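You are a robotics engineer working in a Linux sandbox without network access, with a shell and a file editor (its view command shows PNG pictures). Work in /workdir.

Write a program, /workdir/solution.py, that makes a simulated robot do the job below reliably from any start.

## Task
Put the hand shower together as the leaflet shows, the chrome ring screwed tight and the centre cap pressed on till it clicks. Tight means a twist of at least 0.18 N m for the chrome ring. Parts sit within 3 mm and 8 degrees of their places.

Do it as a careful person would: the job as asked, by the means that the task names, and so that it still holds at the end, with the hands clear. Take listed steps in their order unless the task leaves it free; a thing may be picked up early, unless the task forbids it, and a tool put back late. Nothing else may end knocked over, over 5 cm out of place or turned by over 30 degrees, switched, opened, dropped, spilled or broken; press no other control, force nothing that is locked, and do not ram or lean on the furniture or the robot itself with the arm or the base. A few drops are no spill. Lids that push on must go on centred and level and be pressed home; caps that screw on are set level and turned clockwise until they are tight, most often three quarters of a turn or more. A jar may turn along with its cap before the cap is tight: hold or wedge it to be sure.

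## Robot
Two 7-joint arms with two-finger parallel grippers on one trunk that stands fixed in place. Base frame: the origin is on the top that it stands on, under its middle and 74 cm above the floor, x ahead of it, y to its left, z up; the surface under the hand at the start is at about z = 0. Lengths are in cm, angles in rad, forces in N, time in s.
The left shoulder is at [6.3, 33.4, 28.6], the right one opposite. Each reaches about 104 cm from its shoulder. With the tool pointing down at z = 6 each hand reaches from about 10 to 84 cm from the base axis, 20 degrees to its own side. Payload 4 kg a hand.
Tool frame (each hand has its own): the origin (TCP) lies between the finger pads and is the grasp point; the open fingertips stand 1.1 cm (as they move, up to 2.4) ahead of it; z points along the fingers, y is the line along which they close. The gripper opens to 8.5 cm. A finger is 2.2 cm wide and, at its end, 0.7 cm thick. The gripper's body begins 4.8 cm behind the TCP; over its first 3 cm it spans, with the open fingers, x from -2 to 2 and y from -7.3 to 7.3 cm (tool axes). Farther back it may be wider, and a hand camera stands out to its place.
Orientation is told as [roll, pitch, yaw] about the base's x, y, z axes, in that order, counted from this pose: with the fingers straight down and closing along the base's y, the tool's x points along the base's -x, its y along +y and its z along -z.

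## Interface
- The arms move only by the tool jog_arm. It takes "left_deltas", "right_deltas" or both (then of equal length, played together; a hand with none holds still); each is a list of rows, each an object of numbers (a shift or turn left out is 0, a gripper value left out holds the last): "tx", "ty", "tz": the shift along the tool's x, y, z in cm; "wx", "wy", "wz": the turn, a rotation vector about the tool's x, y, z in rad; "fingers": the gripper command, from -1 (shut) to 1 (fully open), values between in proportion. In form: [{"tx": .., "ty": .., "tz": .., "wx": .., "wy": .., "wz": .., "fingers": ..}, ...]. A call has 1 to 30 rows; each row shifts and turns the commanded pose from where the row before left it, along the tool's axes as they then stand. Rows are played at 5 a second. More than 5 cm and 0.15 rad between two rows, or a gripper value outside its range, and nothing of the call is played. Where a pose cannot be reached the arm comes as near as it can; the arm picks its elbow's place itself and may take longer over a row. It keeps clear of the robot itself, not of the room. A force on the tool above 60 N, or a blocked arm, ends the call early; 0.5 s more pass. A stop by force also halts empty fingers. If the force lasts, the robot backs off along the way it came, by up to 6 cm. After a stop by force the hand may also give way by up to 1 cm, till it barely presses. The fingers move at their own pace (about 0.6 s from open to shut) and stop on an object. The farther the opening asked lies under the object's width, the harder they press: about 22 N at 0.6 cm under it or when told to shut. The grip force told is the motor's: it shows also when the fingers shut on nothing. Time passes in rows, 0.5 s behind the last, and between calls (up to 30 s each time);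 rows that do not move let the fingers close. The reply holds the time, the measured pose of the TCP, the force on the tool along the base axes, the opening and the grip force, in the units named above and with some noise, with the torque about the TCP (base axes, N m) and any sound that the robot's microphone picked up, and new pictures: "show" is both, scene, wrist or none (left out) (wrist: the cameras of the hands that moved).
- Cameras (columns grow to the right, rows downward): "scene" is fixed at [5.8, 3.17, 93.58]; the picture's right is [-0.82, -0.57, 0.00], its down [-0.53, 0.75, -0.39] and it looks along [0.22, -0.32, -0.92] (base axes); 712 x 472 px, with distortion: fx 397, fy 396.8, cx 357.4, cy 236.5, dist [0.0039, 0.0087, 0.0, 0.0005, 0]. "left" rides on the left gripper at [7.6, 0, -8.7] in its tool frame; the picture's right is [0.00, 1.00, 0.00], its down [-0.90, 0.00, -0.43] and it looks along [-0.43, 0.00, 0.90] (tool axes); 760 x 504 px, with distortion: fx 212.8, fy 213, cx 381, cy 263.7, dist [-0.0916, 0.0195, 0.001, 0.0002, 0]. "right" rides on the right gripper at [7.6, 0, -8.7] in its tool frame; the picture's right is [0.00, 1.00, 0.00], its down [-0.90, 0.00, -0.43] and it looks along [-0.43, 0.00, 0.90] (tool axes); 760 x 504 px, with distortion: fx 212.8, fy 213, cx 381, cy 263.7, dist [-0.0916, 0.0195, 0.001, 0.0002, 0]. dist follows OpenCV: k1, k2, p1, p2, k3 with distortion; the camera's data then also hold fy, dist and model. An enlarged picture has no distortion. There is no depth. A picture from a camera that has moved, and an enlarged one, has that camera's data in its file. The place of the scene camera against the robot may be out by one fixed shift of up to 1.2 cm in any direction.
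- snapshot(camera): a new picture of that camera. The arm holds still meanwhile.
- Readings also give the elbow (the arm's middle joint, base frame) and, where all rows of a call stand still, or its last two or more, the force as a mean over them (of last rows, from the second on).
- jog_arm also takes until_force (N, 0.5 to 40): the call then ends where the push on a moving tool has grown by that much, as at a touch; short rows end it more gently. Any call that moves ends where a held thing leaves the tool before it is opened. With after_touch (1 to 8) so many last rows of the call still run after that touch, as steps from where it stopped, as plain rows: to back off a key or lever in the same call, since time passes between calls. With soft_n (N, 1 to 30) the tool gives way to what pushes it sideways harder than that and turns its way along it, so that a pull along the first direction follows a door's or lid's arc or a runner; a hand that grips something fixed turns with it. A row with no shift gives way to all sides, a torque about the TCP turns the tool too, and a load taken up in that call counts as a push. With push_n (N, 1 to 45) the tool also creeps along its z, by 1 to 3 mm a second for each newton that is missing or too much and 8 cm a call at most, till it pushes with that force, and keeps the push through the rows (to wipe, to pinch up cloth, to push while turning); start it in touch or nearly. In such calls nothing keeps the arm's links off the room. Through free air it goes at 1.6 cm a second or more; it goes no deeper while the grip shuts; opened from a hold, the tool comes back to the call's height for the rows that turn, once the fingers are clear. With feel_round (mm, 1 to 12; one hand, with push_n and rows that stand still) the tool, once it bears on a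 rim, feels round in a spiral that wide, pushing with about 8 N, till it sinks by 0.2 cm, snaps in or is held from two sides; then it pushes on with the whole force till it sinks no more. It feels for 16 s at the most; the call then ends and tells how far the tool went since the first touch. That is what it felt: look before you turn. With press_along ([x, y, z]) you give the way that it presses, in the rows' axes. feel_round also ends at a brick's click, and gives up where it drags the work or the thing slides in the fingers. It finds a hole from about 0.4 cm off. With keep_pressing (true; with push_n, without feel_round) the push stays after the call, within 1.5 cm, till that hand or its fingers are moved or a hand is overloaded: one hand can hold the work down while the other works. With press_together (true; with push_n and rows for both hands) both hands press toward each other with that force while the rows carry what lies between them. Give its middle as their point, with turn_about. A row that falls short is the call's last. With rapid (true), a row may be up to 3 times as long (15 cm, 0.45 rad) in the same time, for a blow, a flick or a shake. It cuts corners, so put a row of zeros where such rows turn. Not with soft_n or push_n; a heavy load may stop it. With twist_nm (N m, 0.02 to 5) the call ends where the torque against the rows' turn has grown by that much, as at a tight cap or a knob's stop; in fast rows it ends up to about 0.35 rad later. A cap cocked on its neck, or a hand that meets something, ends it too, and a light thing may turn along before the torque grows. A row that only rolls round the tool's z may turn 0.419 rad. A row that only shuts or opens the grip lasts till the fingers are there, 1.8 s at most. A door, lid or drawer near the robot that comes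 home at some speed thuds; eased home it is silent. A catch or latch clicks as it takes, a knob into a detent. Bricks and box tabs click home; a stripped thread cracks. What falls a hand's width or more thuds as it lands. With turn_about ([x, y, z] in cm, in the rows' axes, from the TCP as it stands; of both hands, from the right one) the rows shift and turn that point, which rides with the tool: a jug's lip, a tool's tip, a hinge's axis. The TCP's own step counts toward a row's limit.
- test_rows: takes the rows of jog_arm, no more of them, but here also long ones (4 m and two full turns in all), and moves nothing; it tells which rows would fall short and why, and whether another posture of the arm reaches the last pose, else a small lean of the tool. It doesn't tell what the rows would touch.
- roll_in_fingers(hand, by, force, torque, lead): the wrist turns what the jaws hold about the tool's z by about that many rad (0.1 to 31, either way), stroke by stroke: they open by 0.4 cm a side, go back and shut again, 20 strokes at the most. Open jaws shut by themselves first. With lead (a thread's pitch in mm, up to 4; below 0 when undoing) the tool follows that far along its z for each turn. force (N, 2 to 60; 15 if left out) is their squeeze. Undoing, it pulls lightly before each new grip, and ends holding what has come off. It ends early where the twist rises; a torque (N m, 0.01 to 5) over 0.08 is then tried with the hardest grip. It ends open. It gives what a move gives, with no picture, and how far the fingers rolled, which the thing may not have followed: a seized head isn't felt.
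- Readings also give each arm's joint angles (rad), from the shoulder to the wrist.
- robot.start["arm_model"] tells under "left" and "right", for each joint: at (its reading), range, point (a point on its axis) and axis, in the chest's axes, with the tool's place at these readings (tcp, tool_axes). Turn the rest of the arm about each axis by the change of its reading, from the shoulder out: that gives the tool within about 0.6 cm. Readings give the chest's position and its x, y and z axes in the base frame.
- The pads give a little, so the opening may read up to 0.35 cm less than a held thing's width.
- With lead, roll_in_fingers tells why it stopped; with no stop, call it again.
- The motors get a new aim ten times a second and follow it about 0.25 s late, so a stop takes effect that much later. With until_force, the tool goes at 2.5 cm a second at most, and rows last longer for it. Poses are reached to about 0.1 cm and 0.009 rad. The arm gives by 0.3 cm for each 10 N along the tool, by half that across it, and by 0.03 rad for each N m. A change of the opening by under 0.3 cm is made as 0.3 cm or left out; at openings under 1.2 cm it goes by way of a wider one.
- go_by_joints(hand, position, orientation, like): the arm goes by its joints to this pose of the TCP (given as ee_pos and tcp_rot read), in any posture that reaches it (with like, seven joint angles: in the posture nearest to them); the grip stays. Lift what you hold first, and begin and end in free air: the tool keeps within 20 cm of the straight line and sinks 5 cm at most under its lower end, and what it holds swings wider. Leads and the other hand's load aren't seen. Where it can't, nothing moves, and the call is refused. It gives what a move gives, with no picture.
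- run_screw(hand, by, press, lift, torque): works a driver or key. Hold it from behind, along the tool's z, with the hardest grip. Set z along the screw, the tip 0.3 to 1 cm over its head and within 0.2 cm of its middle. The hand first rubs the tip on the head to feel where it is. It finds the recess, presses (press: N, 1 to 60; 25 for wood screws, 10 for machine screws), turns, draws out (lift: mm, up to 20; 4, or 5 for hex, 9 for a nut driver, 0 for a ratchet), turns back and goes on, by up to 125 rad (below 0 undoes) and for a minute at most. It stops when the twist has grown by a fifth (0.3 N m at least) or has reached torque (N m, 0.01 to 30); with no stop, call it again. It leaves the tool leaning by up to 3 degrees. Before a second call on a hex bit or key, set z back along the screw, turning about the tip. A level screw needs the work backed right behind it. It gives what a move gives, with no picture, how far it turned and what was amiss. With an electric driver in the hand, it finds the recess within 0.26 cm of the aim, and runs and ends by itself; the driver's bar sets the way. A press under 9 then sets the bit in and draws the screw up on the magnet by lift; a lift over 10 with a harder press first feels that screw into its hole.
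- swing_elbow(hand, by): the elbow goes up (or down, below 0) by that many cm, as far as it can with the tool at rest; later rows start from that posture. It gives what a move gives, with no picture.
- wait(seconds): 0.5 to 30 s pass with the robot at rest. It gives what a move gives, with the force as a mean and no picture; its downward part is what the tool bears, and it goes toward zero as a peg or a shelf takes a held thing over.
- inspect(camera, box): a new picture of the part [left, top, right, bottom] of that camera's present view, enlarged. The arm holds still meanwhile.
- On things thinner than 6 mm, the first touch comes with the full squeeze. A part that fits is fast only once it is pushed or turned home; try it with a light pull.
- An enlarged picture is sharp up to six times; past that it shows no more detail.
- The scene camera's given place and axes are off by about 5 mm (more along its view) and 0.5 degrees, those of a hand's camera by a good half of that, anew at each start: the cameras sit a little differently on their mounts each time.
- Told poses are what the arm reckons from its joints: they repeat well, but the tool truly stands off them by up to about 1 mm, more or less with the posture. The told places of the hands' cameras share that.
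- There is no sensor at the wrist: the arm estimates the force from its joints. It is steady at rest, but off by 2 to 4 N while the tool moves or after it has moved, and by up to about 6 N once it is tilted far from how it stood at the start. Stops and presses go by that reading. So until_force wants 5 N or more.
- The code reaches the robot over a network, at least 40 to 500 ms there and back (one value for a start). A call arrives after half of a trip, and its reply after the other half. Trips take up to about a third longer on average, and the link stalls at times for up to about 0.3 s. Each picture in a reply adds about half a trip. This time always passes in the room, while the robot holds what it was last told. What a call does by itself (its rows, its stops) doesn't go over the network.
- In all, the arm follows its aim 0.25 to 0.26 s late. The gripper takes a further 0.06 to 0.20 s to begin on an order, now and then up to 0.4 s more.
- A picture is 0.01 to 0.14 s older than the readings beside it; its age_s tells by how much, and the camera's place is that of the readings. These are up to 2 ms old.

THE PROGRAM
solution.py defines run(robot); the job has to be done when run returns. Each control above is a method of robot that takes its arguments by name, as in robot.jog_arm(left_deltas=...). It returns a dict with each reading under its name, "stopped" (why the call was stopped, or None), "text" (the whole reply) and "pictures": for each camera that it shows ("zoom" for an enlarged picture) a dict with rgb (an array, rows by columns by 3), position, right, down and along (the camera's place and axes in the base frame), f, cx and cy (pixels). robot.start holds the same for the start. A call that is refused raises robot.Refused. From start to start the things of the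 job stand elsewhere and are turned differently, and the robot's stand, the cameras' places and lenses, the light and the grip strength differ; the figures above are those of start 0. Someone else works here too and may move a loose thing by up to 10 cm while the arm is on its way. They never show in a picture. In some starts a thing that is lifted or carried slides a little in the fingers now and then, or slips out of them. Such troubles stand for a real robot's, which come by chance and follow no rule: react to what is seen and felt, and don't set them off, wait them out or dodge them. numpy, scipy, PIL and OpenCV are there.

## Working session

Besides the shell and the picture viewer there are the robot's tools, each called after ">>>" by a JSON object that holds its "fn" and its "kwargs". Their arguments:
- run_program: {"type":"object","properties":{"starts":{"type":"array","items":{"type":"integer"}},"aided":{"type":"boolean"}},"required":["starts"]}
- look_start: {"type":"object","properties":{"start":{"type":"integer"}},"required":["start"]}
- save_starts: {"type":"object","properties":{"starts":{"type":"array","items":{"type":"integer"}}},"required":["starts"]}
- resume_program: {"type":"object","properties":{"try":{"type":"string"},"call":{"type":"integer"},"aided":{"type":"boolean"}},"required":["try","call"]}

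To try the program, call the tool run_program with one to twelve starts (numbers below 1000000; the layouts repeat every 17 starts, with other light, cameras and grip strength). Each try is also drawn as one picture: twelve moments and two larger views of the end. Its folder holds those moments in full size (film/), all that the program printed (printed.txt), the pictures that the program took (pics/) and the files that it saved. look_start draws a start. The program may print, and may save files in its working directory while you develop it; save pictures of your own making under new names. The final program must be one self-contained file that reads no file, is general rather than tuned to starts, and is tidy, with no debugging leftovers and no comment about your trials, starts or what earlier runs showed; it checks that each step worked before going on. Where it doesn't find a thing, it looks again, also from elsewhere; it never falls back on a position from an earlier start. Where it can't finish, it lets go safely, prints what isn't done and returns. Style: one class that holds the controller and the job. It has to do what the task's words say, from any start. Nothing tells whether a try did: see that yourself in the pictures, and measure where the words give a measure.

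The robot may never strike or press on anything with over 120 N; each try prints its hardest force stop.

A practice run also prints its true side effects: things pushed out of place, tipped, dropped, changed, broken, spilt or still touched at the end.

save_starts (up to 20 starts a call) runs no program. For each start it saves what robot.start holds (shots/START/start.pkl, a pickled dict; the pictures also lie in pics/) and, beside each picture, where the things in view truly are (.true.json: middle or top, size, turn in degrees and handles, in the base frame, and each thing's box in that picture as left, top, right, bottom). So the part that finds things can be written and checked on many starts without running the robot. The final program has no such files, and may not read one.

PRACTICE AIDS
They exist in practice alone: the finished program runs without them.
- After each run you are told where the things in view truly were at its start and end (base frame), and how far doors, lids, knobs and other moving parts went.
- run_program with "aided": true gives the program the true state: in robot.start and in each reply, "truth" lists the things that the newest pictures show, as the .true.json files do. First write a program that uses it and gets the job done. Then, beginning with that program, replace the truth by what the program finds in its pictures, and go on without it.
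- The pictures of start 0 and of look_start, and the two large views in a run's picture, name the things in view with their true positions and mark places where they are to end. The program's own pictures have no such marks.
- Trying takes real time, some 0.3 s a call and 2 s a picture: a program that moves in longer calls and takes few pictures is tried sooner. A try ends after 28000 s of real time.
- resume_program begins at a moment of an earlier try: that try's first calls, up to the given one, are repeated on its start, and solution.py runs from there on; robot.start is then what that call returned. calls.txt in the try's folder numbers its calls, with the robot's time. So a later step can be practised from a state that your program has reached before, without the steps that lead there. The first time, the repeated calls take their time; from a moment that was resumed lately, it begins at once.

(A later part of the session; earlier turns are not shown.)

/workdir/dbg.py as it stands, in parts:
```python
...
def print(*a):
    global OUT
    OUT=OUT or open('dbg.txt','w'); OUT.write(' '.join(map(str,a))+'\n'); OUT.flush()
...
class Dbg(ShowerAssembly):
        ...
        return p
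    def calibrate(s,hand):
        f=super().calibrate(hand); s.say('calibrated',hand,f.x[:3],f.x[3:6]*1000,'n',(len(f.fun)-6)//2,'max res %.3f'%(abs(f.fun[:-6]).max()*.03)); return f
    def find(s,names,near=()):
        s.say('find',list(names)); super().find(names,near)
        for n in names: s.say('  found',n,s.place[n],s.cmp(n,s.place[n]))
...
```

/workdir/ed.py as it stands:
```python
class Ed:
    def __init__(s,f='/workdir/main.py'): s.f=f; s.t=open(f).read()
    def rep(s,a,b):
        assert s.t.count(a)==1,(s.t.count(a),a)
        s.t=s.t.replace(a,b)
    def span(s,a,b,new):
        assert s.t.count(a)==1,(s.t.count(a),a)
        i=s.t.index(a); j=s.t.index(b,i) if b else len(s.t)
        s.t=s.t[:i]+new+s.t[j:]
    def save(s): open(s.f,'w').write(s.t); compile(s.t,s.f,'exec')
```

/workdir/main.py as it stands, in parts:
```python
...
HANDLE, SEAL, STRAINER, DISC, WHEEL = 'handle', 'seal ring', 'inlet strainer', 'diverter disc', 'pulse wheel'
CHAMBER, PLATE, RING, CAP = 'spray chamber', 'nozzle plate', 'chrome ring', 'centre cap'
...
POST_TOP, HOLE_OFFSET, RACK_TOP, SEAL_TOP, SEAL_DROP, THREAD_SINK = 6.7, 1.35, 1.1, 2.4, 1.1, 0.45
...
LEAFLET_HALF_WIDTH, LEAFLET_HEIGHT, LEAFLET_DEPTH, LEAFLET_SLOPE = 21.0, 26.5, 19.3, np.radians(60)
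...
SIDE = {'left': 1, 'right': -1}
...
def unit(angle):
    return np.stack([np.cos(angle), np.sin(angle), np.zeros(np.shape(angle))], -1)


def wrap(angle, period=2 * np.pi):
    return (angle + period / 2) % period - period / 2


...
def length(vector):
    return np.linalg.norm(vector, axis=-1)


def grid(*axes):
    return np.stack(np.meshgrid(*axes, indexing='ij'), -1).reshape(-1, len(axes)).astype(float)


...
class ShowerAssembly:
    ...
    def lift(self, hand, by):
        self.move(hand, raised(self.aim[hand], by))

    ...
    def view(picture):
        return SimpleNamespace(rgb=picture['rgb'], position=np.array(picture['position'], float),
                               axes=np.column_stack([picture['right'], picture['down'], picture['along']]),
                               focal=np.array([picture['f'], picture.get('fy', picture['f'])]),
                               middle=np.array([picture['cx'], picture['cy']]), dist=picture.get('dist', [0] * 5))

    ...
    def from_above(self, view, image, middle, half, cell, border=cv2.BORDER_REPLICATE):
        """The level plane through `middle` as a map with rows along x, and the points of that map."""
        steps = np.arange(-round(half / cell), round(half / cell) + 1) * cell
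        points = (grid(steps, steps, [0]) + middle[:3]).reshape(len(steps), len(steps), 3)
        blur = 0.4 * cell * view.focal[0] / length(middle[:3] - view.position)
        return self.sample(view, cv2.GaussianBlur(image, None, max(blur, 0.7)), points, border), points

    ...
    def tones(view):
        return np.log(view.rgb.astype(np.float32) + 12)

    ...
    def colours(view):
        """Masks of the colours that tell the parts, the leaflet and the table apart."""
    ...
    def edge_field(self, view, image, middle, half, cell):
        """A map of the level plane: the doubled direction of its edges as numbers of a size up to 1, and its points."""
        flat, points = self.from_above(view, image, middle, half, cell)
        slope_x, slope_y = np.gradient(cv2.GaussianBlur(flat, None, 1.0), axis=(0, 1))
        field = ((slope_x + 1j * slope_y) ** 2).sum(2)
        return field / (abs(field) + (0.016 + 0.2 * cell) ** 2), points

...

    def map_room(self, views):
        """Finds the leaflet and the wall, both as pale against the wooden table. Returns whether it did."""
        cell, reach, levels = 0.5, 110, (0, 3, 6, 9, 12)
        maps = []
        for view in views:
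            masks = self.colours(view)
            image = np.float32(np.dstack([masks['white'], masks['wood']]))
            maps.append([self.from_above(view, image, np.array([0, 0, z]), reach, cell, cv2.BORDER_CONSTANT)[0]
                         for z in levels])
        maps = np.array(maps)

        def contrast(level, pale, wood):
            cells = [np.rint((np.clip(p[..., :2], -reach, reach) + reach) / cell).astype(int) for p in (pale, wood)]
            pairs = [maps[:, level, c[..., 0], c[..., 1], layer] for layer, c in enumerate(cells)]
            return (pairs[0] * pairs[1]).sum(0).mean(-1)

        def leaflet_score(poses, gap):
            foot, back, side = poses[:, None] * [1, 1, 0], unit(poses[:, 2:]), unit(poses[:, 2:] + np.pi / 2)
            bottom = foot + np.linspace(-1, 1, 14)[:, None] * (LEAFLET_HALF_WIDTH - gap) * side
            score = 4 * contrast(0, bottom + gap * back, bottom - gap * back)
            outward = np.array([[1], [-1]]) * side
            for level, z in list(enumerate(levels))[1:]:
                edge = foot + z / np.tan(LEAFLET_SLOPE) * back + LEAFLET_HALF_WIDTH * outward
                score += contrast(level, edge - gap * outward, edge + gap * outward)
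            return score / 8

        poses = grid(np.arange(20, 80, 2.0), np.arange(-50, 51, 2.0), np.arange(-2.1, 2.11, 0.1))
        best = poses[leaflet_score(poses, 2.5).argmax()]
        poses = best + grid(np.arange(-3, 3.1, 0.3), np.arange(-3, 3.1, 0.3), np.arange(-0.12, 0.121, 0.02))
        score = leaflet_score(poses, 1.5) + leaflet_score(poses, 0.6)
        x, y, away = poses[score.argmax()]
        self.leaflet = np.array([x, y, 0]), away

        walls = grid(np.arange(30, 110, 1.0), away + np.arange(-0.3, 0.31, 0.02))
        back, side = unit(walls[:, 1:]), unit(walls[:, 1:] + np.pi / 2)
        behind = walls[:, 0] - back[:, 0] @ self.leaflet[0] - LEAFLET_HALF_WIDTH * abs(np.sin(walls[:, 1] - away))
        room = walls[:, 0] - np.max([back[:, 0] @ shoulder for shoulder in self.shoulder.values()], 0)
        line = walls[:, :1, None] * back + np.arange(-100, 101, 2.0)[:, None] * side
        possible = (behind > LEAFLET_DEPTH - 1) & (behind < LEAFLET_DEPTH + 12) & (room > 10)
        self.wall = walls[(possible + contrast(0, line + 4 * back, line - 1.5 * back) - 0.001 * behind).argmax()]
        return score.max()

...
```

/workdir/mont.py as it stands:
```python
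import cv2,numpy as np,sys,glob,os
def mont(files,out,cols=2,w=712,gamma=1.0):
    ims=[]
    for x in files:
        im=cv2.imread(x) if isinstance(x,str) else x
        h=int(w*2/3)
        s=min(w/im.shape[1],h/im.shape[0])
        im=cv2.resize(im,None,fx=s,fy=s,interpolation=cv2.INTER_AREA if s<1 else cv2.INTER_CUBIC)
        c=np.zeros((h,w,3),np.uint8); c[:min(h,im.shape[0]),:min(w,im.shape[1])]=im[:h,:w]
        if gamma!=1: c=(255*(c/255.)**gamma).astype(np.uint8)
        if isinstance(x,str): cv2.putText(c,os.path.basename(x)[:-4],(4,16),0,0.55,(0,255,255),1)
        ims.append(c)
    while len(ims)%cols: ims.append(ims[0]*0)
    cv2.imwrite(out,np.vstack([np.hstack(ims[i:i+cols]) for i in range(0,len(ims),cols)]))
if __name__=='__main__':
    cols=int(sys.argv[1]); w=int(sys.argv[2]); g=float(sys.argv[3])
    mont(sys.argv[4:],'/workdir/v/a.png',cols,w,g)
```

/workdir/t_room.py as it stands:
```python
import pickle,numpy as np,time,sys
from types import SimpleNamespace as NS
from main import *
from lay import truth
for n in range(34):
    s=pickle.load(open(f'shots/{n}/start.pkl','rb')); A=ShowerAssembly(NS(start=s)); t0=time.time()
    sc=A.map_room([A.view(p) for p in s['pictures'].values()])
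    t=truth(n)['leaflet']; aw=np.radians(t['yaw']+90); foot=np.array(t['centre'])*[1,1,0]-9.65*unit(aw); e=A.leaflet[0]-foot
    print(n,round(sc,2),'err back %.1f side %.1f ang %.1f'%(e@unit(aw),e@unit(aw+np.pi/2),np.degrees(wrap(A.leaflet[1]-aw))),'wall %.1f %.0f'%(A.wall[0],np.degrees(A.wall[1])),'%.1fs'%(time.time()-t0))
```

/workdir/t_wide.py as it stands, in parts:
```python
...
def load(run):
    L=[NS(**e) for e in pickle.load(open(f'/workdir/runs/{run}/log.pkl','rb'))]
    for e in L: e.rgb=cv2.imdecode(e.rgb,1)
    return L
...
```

```bash
cd /workdir && python t_room.py | head -17; python mont.py 2 900 1 runs/028_start5/pics/000_scene.png runs/028_start5/film/11_168s.png runs/028_start5/pics/000_left.png runs/028_start5/pics/000_right.png
```

```text
0 4.42 err back -0.3 side 0.4 ang -0.9 wall 73.0 0 0.6s
1 3.99 err back -0.4 side -0.0 ang 0.0 wall 81.0 -1 0.4s
2 3.67 err back 0.5 side -0.0 ang 0.9 wall 44.0 -89 0.4s
3 4.01 err back 0.7 side 0.1 ang 0.7 wall 63.0 46 0.4s
4 4.63 err back -0.5 side -0.2 ang -1.0 wall 72.0 -1 0.4s
5 4.05 err back 0.2 side -0.3 ang -0.0 wall 49.0 85 0.4s
6 3.73 err back -0.5 side 0.3 ang 0.1 wall 50.0 88 0.4s
7 3.89 err back -0.2 side 1.3 ang -0.5 wall 47.0 89 0.4s
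8 3.94 err back -0.2 side 0.1 ang -0.3 wall 55.0 48 0.4s
9 3.04 err back 0.1 side -0.7 ang 0.1 wall 62.0 44 0.4s
10 3.74 err back -0.5 side -0.1 ang 0.5 wall 61.0 45 0.4s
11 4.02 err back -0.4 side 0.3 ang -0.9 wall 71.0 1 0.4s
12 4.14 err back 0.3 side -1.4 ang 2.6 wall 47.0 -89 0.4s
13 3.32 err back 0.3 side -0.1 ang 1.7 wall 49.0 -89 0.4s
14 4.13 err back -0.5 side -0.4 ang -0.0 wall 60.0 45 0.4s
15 4.06 err back -0.2 side 0.0 ang -0.6 wall 60.0 81 0.4s
16 4.55 err back 0.4 side 0.6 ang -0.2 wall 67.0 0 0.4s
```

View /workdir/v/a.png

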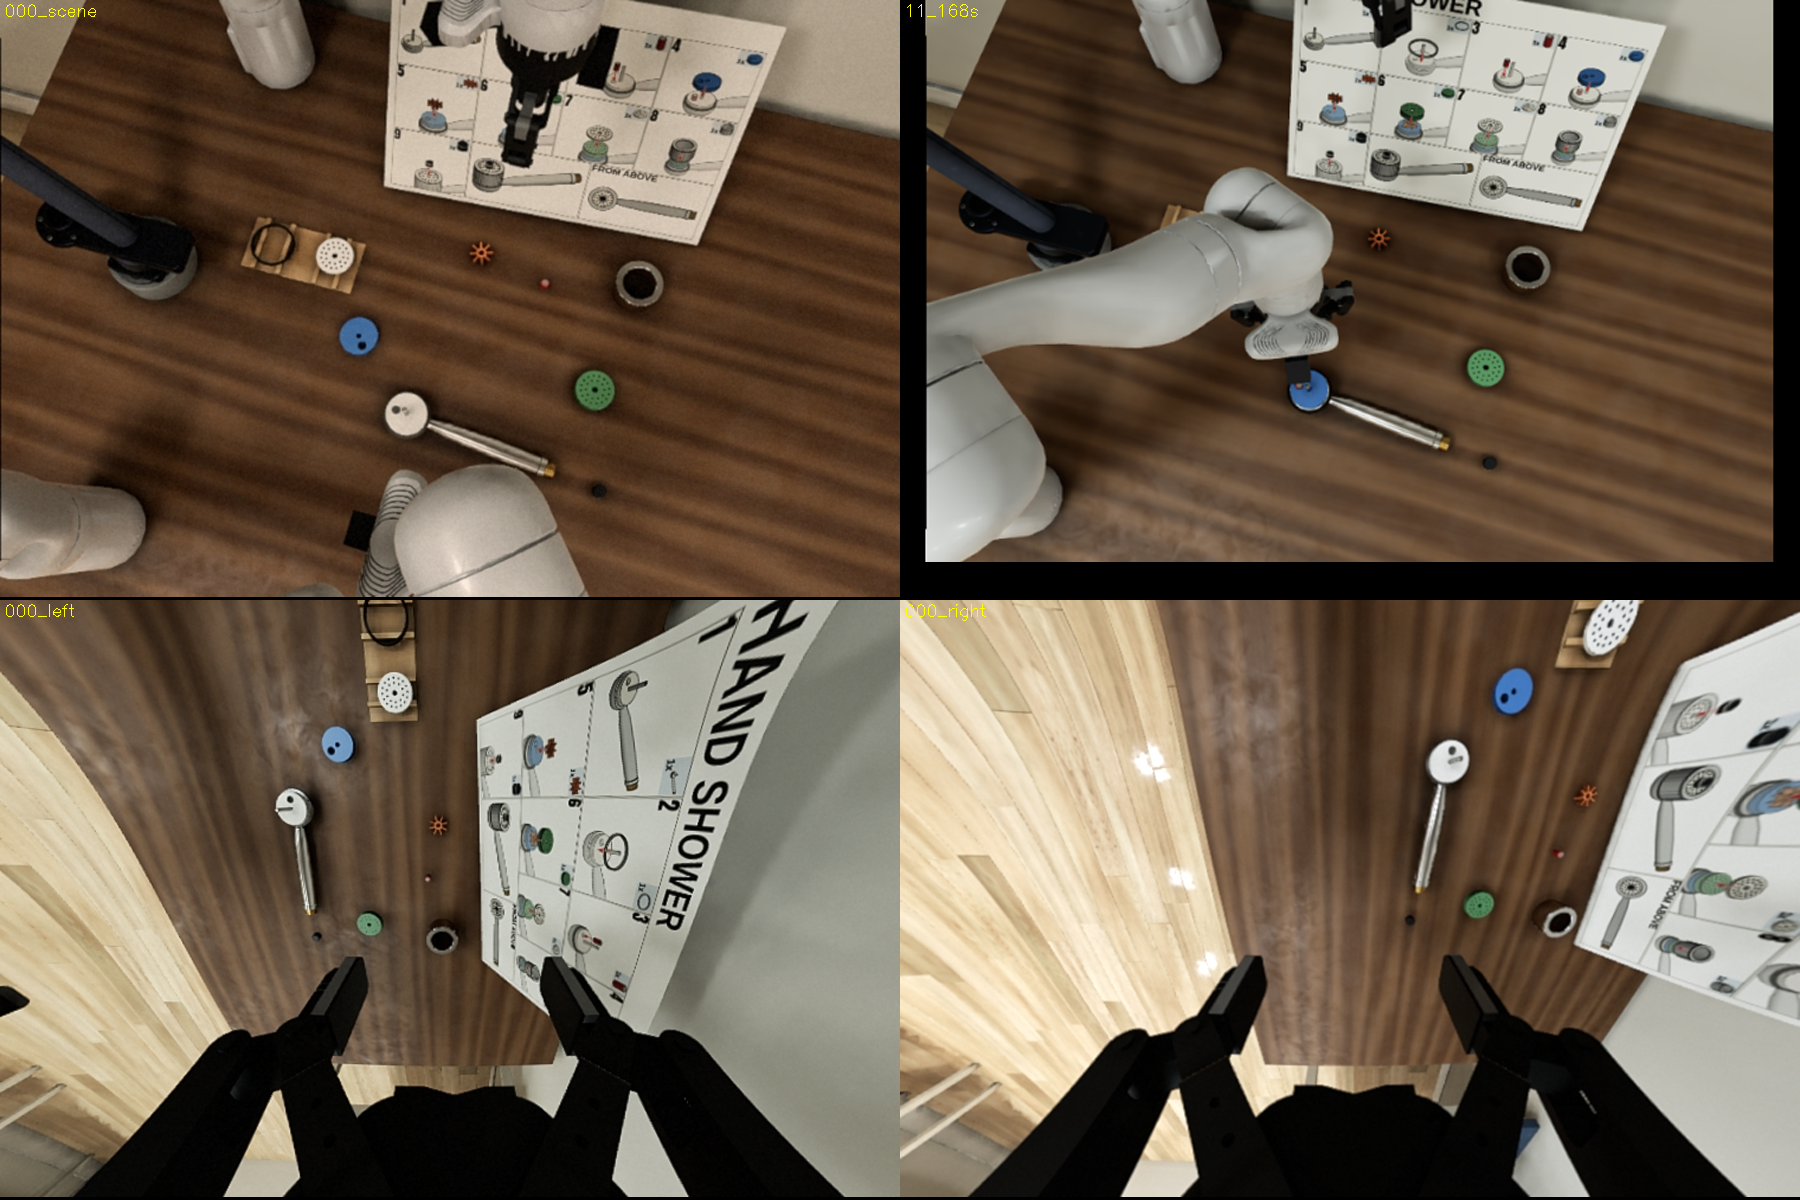

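```bash
cd /workdir && cat > e1.py <<'EOF'
from ed import Ed
e=Ed()
e.rep("image = np.float32(np.dstack([masks['white'], masks['wood']]))","image = np.float32(np.dstack([masks['white'], masks['wood'], ~masks['wood']]))")
e.span("        def contrast(level, pale, wood):","        def leaflet_score",'''        def contrast(level, pale, wood, layer=0):
            a, b = (np.rint((np.clip(p[..., :2], -reach, reach) + reach) / cell).astype(int) for p in (pale, wood))
            return (maps[:, level, a[..., 0], a[..., 1], layer] * maps[:, level, b[..., 0], b[..., 1], 1]).sum(0).mean(-1)

''')
e.rep("        self.wall = walls[(possible + contrast(0, line + 4 * back, line - 1.5 * back) - 0.001 * behind).argmax()]",
"""        edge = sum(contrast(0, line + gap * back, line - gap * back, 2) for gap in (0.5, 1.5, 4)) / 3
        self.wall = walls[(2 * possible + edge - 0.001 * behind).argmax()]""")
e.save()
EOF
python e1.py; python t_room.py | sed 's/err back.*wall//' | awk '{a[$1%17]=a[$1%17]" | "$3" "$4} END{for(i=0;i<17;i++) print i,a[i]}'
```

```text
0  | 72.0 0 | 73.0 0
1  | 82.0 0 | 83.0 0
2  | 44.0 -91 | 44.0 -87
3  | 63.0 46 | 62.0 45
4  | 73.0 0 | 72.0 0
5  | 44.0 89 | 50.0 86
6  | 49.0 88 | 48.0 89
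7  | 48.0 89 | 48.0 91
8  | 52.0 53 | 63.0 45
9  | 62.0 45 | 62.0 45
10  | 62.0 45 | 62.0 44
11  | 72.0 0 | 73.0 0
12  | 49.0 -89 | 47.0 -91
13  | 49.0 -88 | 48.0 -89
14  | 62.0 45 | 63.0 45
15  | 49.0 89 | 49.0 89
16  | 68.0 0 | 68.0 0
```

```bash
cd /workdir && cat > t_tmp.py <<'EOF'
import pickle,numpy as np,sys,cv2
from types import SimpleNamespace as NS
from main import *
from mont import mont
ims=[]
for n in map(int,sys.argv[1:]):
    s=pickle.load(open(f'shots/{n}/start.pkl','rb')); A=ShowerAssembly(NS(start=s)); V=[A.view(p) for p in s['pictures'].values()]; A.map_room(V)
    for v in V:
        im=v.rgb.copy(); m=A.colours(v); im[~m['wood']]=im[~m['wood']]//2+np.uint8([0,0,120])
        f,P=A.from_above(v,im,np.zeros(3),110,.4,cv2.BORDER_CONSTANT)
        f[abs(P@unit(A.wall[1])-A.wall[0])<.25]=(255,255,0)
        for sh in A.shoulder.values(): f[length((P-sh)[...,:2])<1.5]=(255,0,0)
        ims.append(np.ascontiguousarray(f[::-1,::-1,::-1][:370]))
mont(ims,'v/a.png',3,600)
EOF
python t_tmp.py 5 22 8 2
```

```text
(no output)
```

View /workdir/v/a.png

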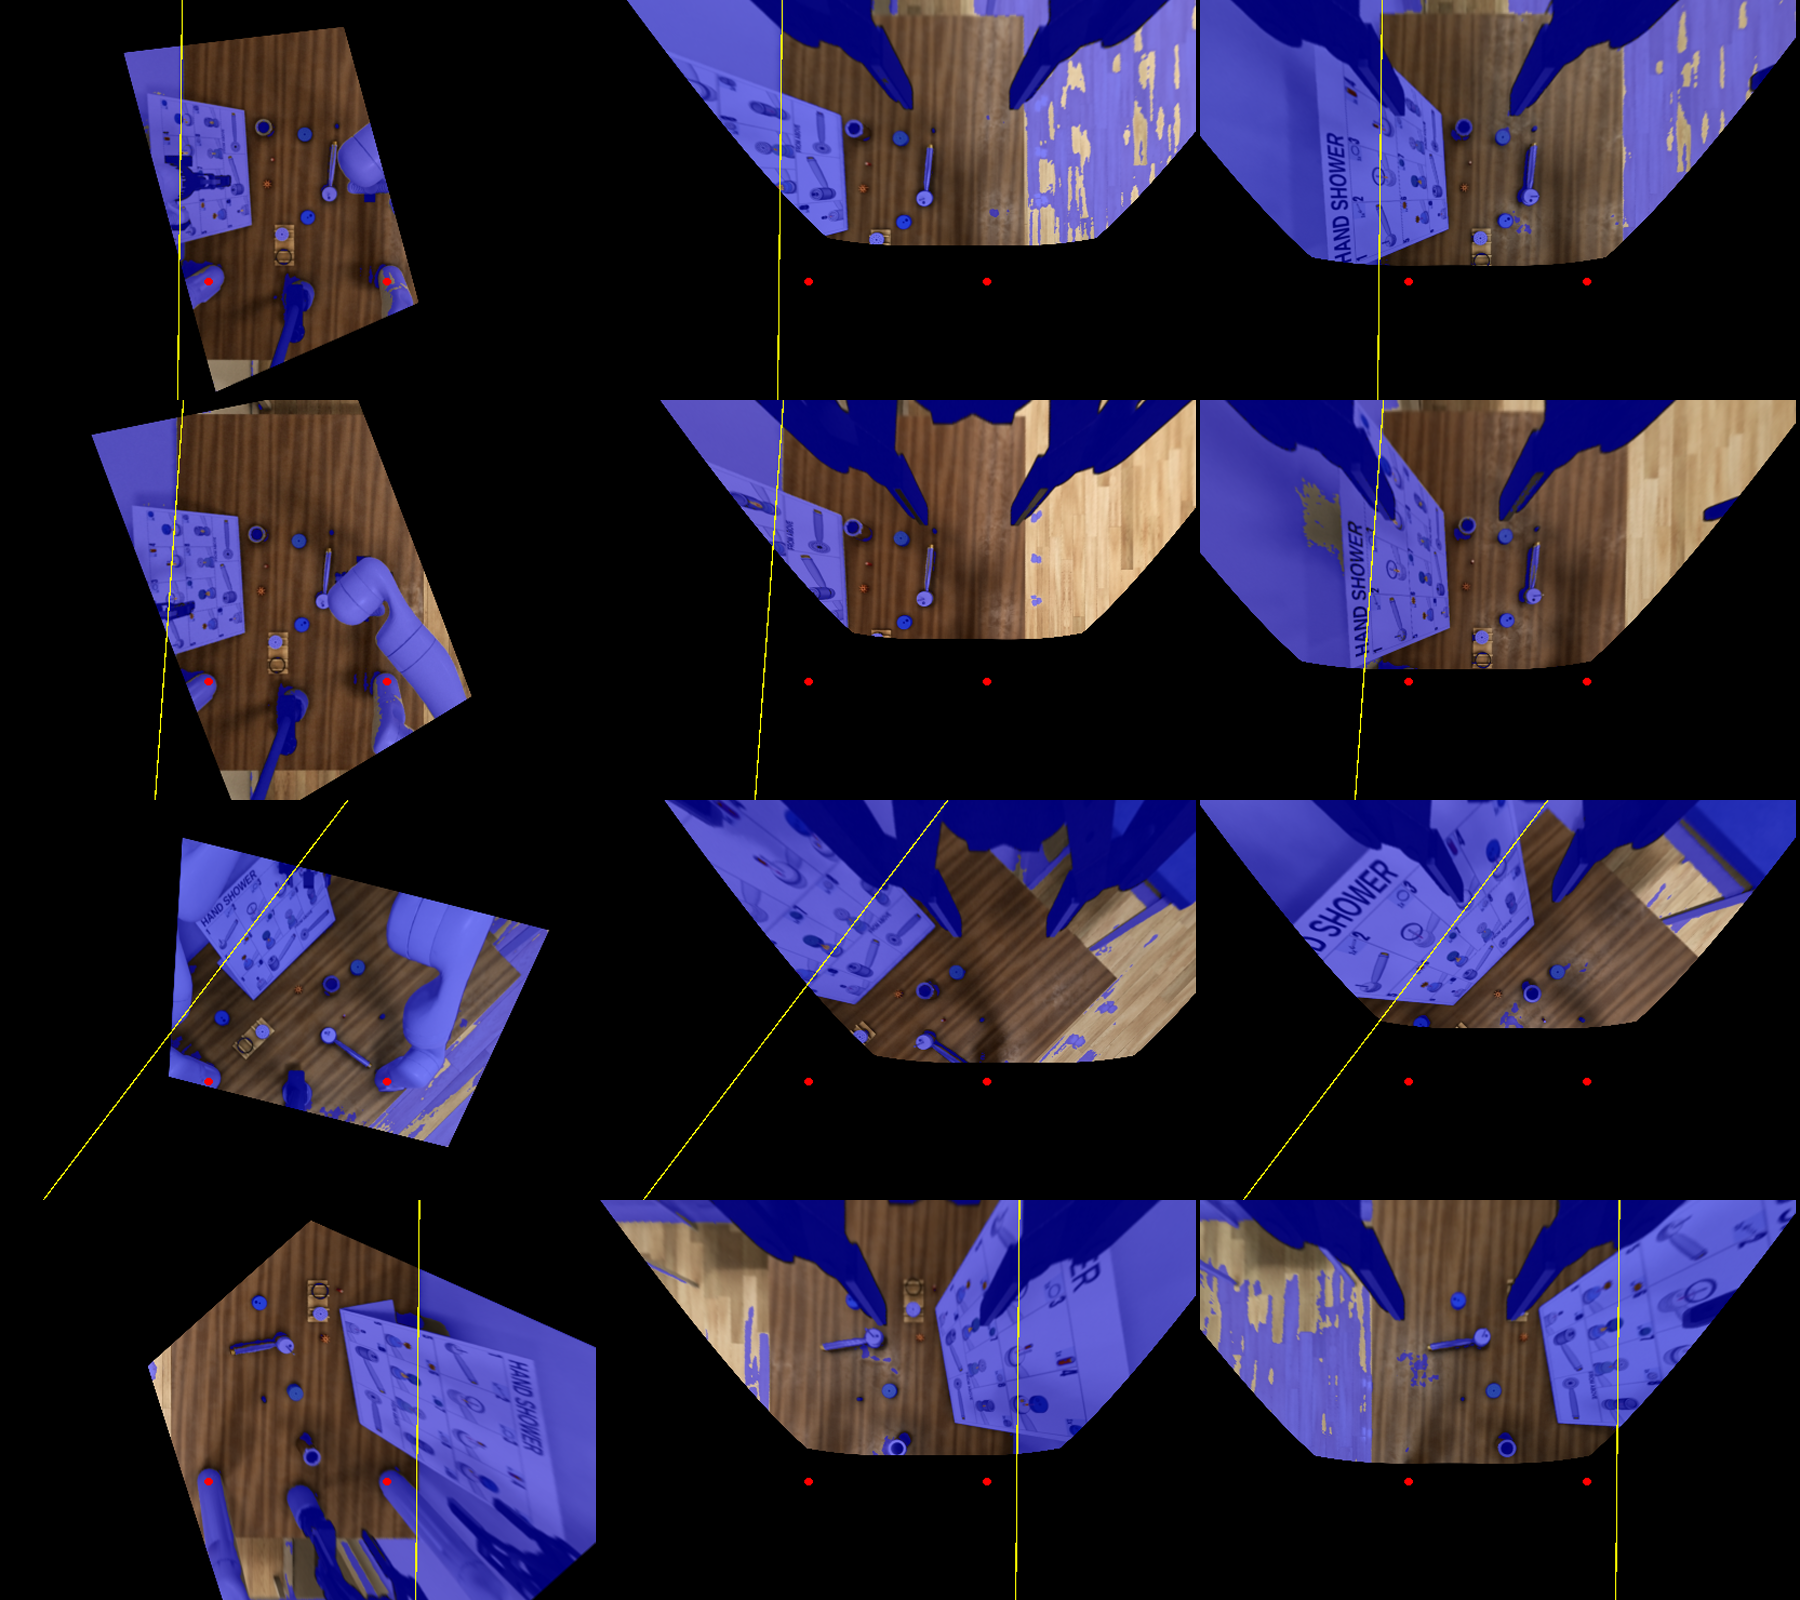

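```bash
cd /workdir && cat > e1.py <<'EOF'
from ed import Ed
e=Ed()
e.span("    def map_room(self","    def calibrate(",'''    def map_room(self, views):
        """Finds the leaflet and the wall, both as pale against the wooden table."""
        cell, reach, levels = 0.5, 110, (0, 3, 6, 9, 12)
        maps, grain = [], 0
        for view in views:
            masks = self.colours(view)
            image = np.float32(np.dstack([masks['white'], masks['wood'], ~masks['wood']]))
            maps.append([self.from_above(view, image, np.array([0, 0, z]), reach, cell, cv2.BORDER_CONSTANT)[0]
                         for z in levels])
            field = self.edge_field(view, self.tones(view), np.zeros(3), reach, cell)[0]
            grain += (field ** 2 * (cv2.erode(maps[-1][0][..., 1], np.ones((9, 9))) > 0.9)).sum()
        maps = np.array(maps)

        def contrast(level, pale, wood, layer=0):
            a, b = (np.rint((np.clip(p[..., :2], -reach, reach) + reach) / cell).astype(int) for p in (pale, wood))
            return (maps[:, level, a[..., 0], a[..., 1], layer] * maps[:, level, b[..., 0], b[..., 1], 1]).sum(0).mean(-1)

        def leaflet_score(poses, gap):
            foot, back, side = poses[:, None] * [1, 1, 0], unit(poses[:, 2:]), unit(poses[:, 2:] + np.pi / 2)
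            bottom = foot + np.linspace(-1, 1, 14)[:, None] * (LEAFLET_HALF_WIDTH - gap) * side
            score = 4 * contrast(0, bottom + gap * back, bottom - gap * back)
            outward = np.array([[1], [-1]]) * side
            for level, z in list(enumerate(levels))[1:]:
                edge = foot + z / np.tan(LEAFLET_SLOPE) * back + LEAFLET_HALF_WIDTH * outward
                score += contrast(level, edge - gap * outward, edge + gap * outward)
            return score / 8

        poses = grid(np.arange(20, 80, 2.0), np.arange(-50, 51, 2.0), np.arange(-2.1, 2.11, 0.1))
        best = poses[leaflet_score(poses, 2.5).argmax()]
        poses = best + grid(np.arange(-3, 3.1, 0.3), np.arange(-3, 3.1, 0.3), np.arange(-0.12, 0.121, 0.02))
        score = leaflet_score(poses, 1.5) + leaflet_score(poses, 0.6)
        x, y, away = poses[score.argmax()]
        self.leaflet = np.array([x, y, 0]), away

        # The wall stands behind the leaflet and the robot, square to the grain of the table.
        normal = away + wrap(np.angle(grain) / 4 - away, np.pi / 2)
        back, side = unit(normal), unit(normal + np.pi / 2)
        nearest = max(back @ self.leaflet[0] + LEAFLET_DEPTH - 1 + LEAFLET_HALF_WIDTH * abs(np.sin(normal - away)),
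                      *(back @ shoulder + 10 for shoulder in self.shoulder.values()))
        behind = np.arange(0, 16, 0.5)
        line = (nearest + behind)[:, None, None] * back + np.arange(-100, 101, 2.0)[:, None] * side
        edge = sum(contrast(0, line + gap * back, line - gap * back, 2) for gap in (0.5, 1.5, 4)) / 3
        self.wall = nearest + behind[(edge - 0.001 * behind).argmax()], normal
        return score.max()

    def survey(self):
        """Finds the leaflet, the wall and all parts."""
        views = [self.view(picture) for picture in self.robot.start['pictures'].values()]
        for hand in SIDE:
            self.lift(hand, max(35 - self.aim[hand][2], 0.1))
            views.append(self.view(self.robot.snapshot(camera=hand)['pictures'][hand]))
        self.map_room(views)
        self.find([DISC, CHAMBER, PLATE, HANDLE, RING, SEAL, WHEEL, STRAINER, CAP])
        self.rack = [self.place[name][:2] for name in (SEAL, PLATE) if self.place[name][2] > RACK_TOP]

''')
e.save()
EOF
python e1.py; sed -i 's/wall %.1f %.0f/wall %.1f %.1f/' t_room.py;  python t_room.py | sed 's/err back.*wall//' | awk '{a[$1%17]=a[$1%17]" | "$3" "$4} END{for(i=0;i<17;i++) print i,a[i]}'; python - <<'EOF'
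import pickle,numpy as np
for n in range(17):
    s=pickle.load(open(f'/workdir/shots/{n}/start.pkl','rb')); print(n,s['left_ee_pos'],s['left_elbow'],s['right_ee_pos'],s['right_elbow'])
EOF
```

```text
0  | 71.5 -2.2 | 73.3 -1.9
1  | 80.1 -3.7 | 81.8 -2.9
2  | 42.5 -93.7 | 42.7 -92.7
3  | 62.9 42.6 | 62.0 42.6
4  | 70.9 -3.2 | 71.2 -2.2
5  | 46.7 87.4 | 48.2 87.4
6  | 50.2 87.4 | 48.8 86.9
7  | 48.7 88.0 | 48.6 89.3
8  | 64.1 43.0 | 63.1 43.1
9  | 64.8 42.1 | 64.7 43.0
10  | 65.7 41.9 | 63.1 42.1
11  | 73.3 -0.9 | 74.4 -2.2
12  | 45.5 -93.9 | 45.6 -93.3
13  | 45.7 -94.0 | 45.5 -93.4
14  | 64.3 43.0 | 65.4 42.8
15  | 48.6 89.5 | 51.3 87.7
16  | 67.4 -2.3 | 67.3 -2.6
0 [54.19, -4.31, 34.61] [31.21, 15.51, 57.4] [44.11, -49.69, 35.1] [18.41, -31.68, 68.81]
1 [43.55, 14.65, 33.93] [19.42, 34.4, 68.5] [43.04, -16.31, 28.42] [19.32, -34.8, 68.5]
2 [42.77, 16.87, 32.2] [16.6, 33.31, 69.31] [44.08, -13.07, 29.23] [21.59, -33.82, 67.71]
3 [43.89, 13.71, 34.24] [20.9, 34.89, 67.89] [48.34, -24.84, 32.61] [23.42, -43.9, 65.29]
4 [54.29, -2.02, 31.02] [30.59, 18.51, 59.51] [36.54, -45.95, 32.6] [8.5, -33.69, 70.62]
5 [43.61, 14.47, 35.13] [18.1, 32.6, 68.9] [48.91, -23.74, 31.47] [24.69, -43.7, 64.8]
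6 [41.48, 19.83, 31.58] [14.51, 34.2, 69.8] [48.48, -24.62, 29.61] [25.0, -45.19, 64.09]
7 [39.97, 22.69, 32.69] [15.2, 41.29, 68.82] [43.74, -14.19, 30.31] [20.09, -33.79, 68.21]
8 [54.18, -3.98, 29.22] [30.29, 16.4, 58.7] [41.94, -39.32, 30.08] [17.69, -20.2, 66.92]
9 [45.1, 8.9, 31.05] [21.29, 28.6, 67.51] [48.47, -31.35, 34.36] [23.1, -49.78, 63.21]
10 [54.02, 5.86, 29.99] [29.6, 25.6, 62.59] [41.55, -35.01, 27.88] [25.01, -8.31, 56.91]
11 [45.23, -8.25, 28.96] [22.52, 13.38, 62.0] [48.02, -57.91, 25.31] [25.49, -37.99, 65.49]
12 [44.48, 11.79, 26.72] [22.4, 32.09, 67.29] [39.87, -22.96, 28.9] [16.59, -42.41, 68.2]
13 [42.99, 16.36, 33.25] [17.8, 34.59, 68.89] [43.17, -15.89, 34.71] [18.6, -35.4, 68.7]
14 [45.64, 5.28, 25.01] [24.41, 26.28, 65.79] [48.11, -43.19, 29.39] [23.22, -24.9, 66.09]
15 [46.62, 27.96, 35.01] [17.52, 39.59, 68.49] [44.39, -12.01, 32.92] [21.21, -32.9, 67.8]
16 [53.44, -9.76, 25.61] [30.01, 11.21, 55.29] [47.35, -52.9, 33.06] [23.32, -32.79, 66.9]
```

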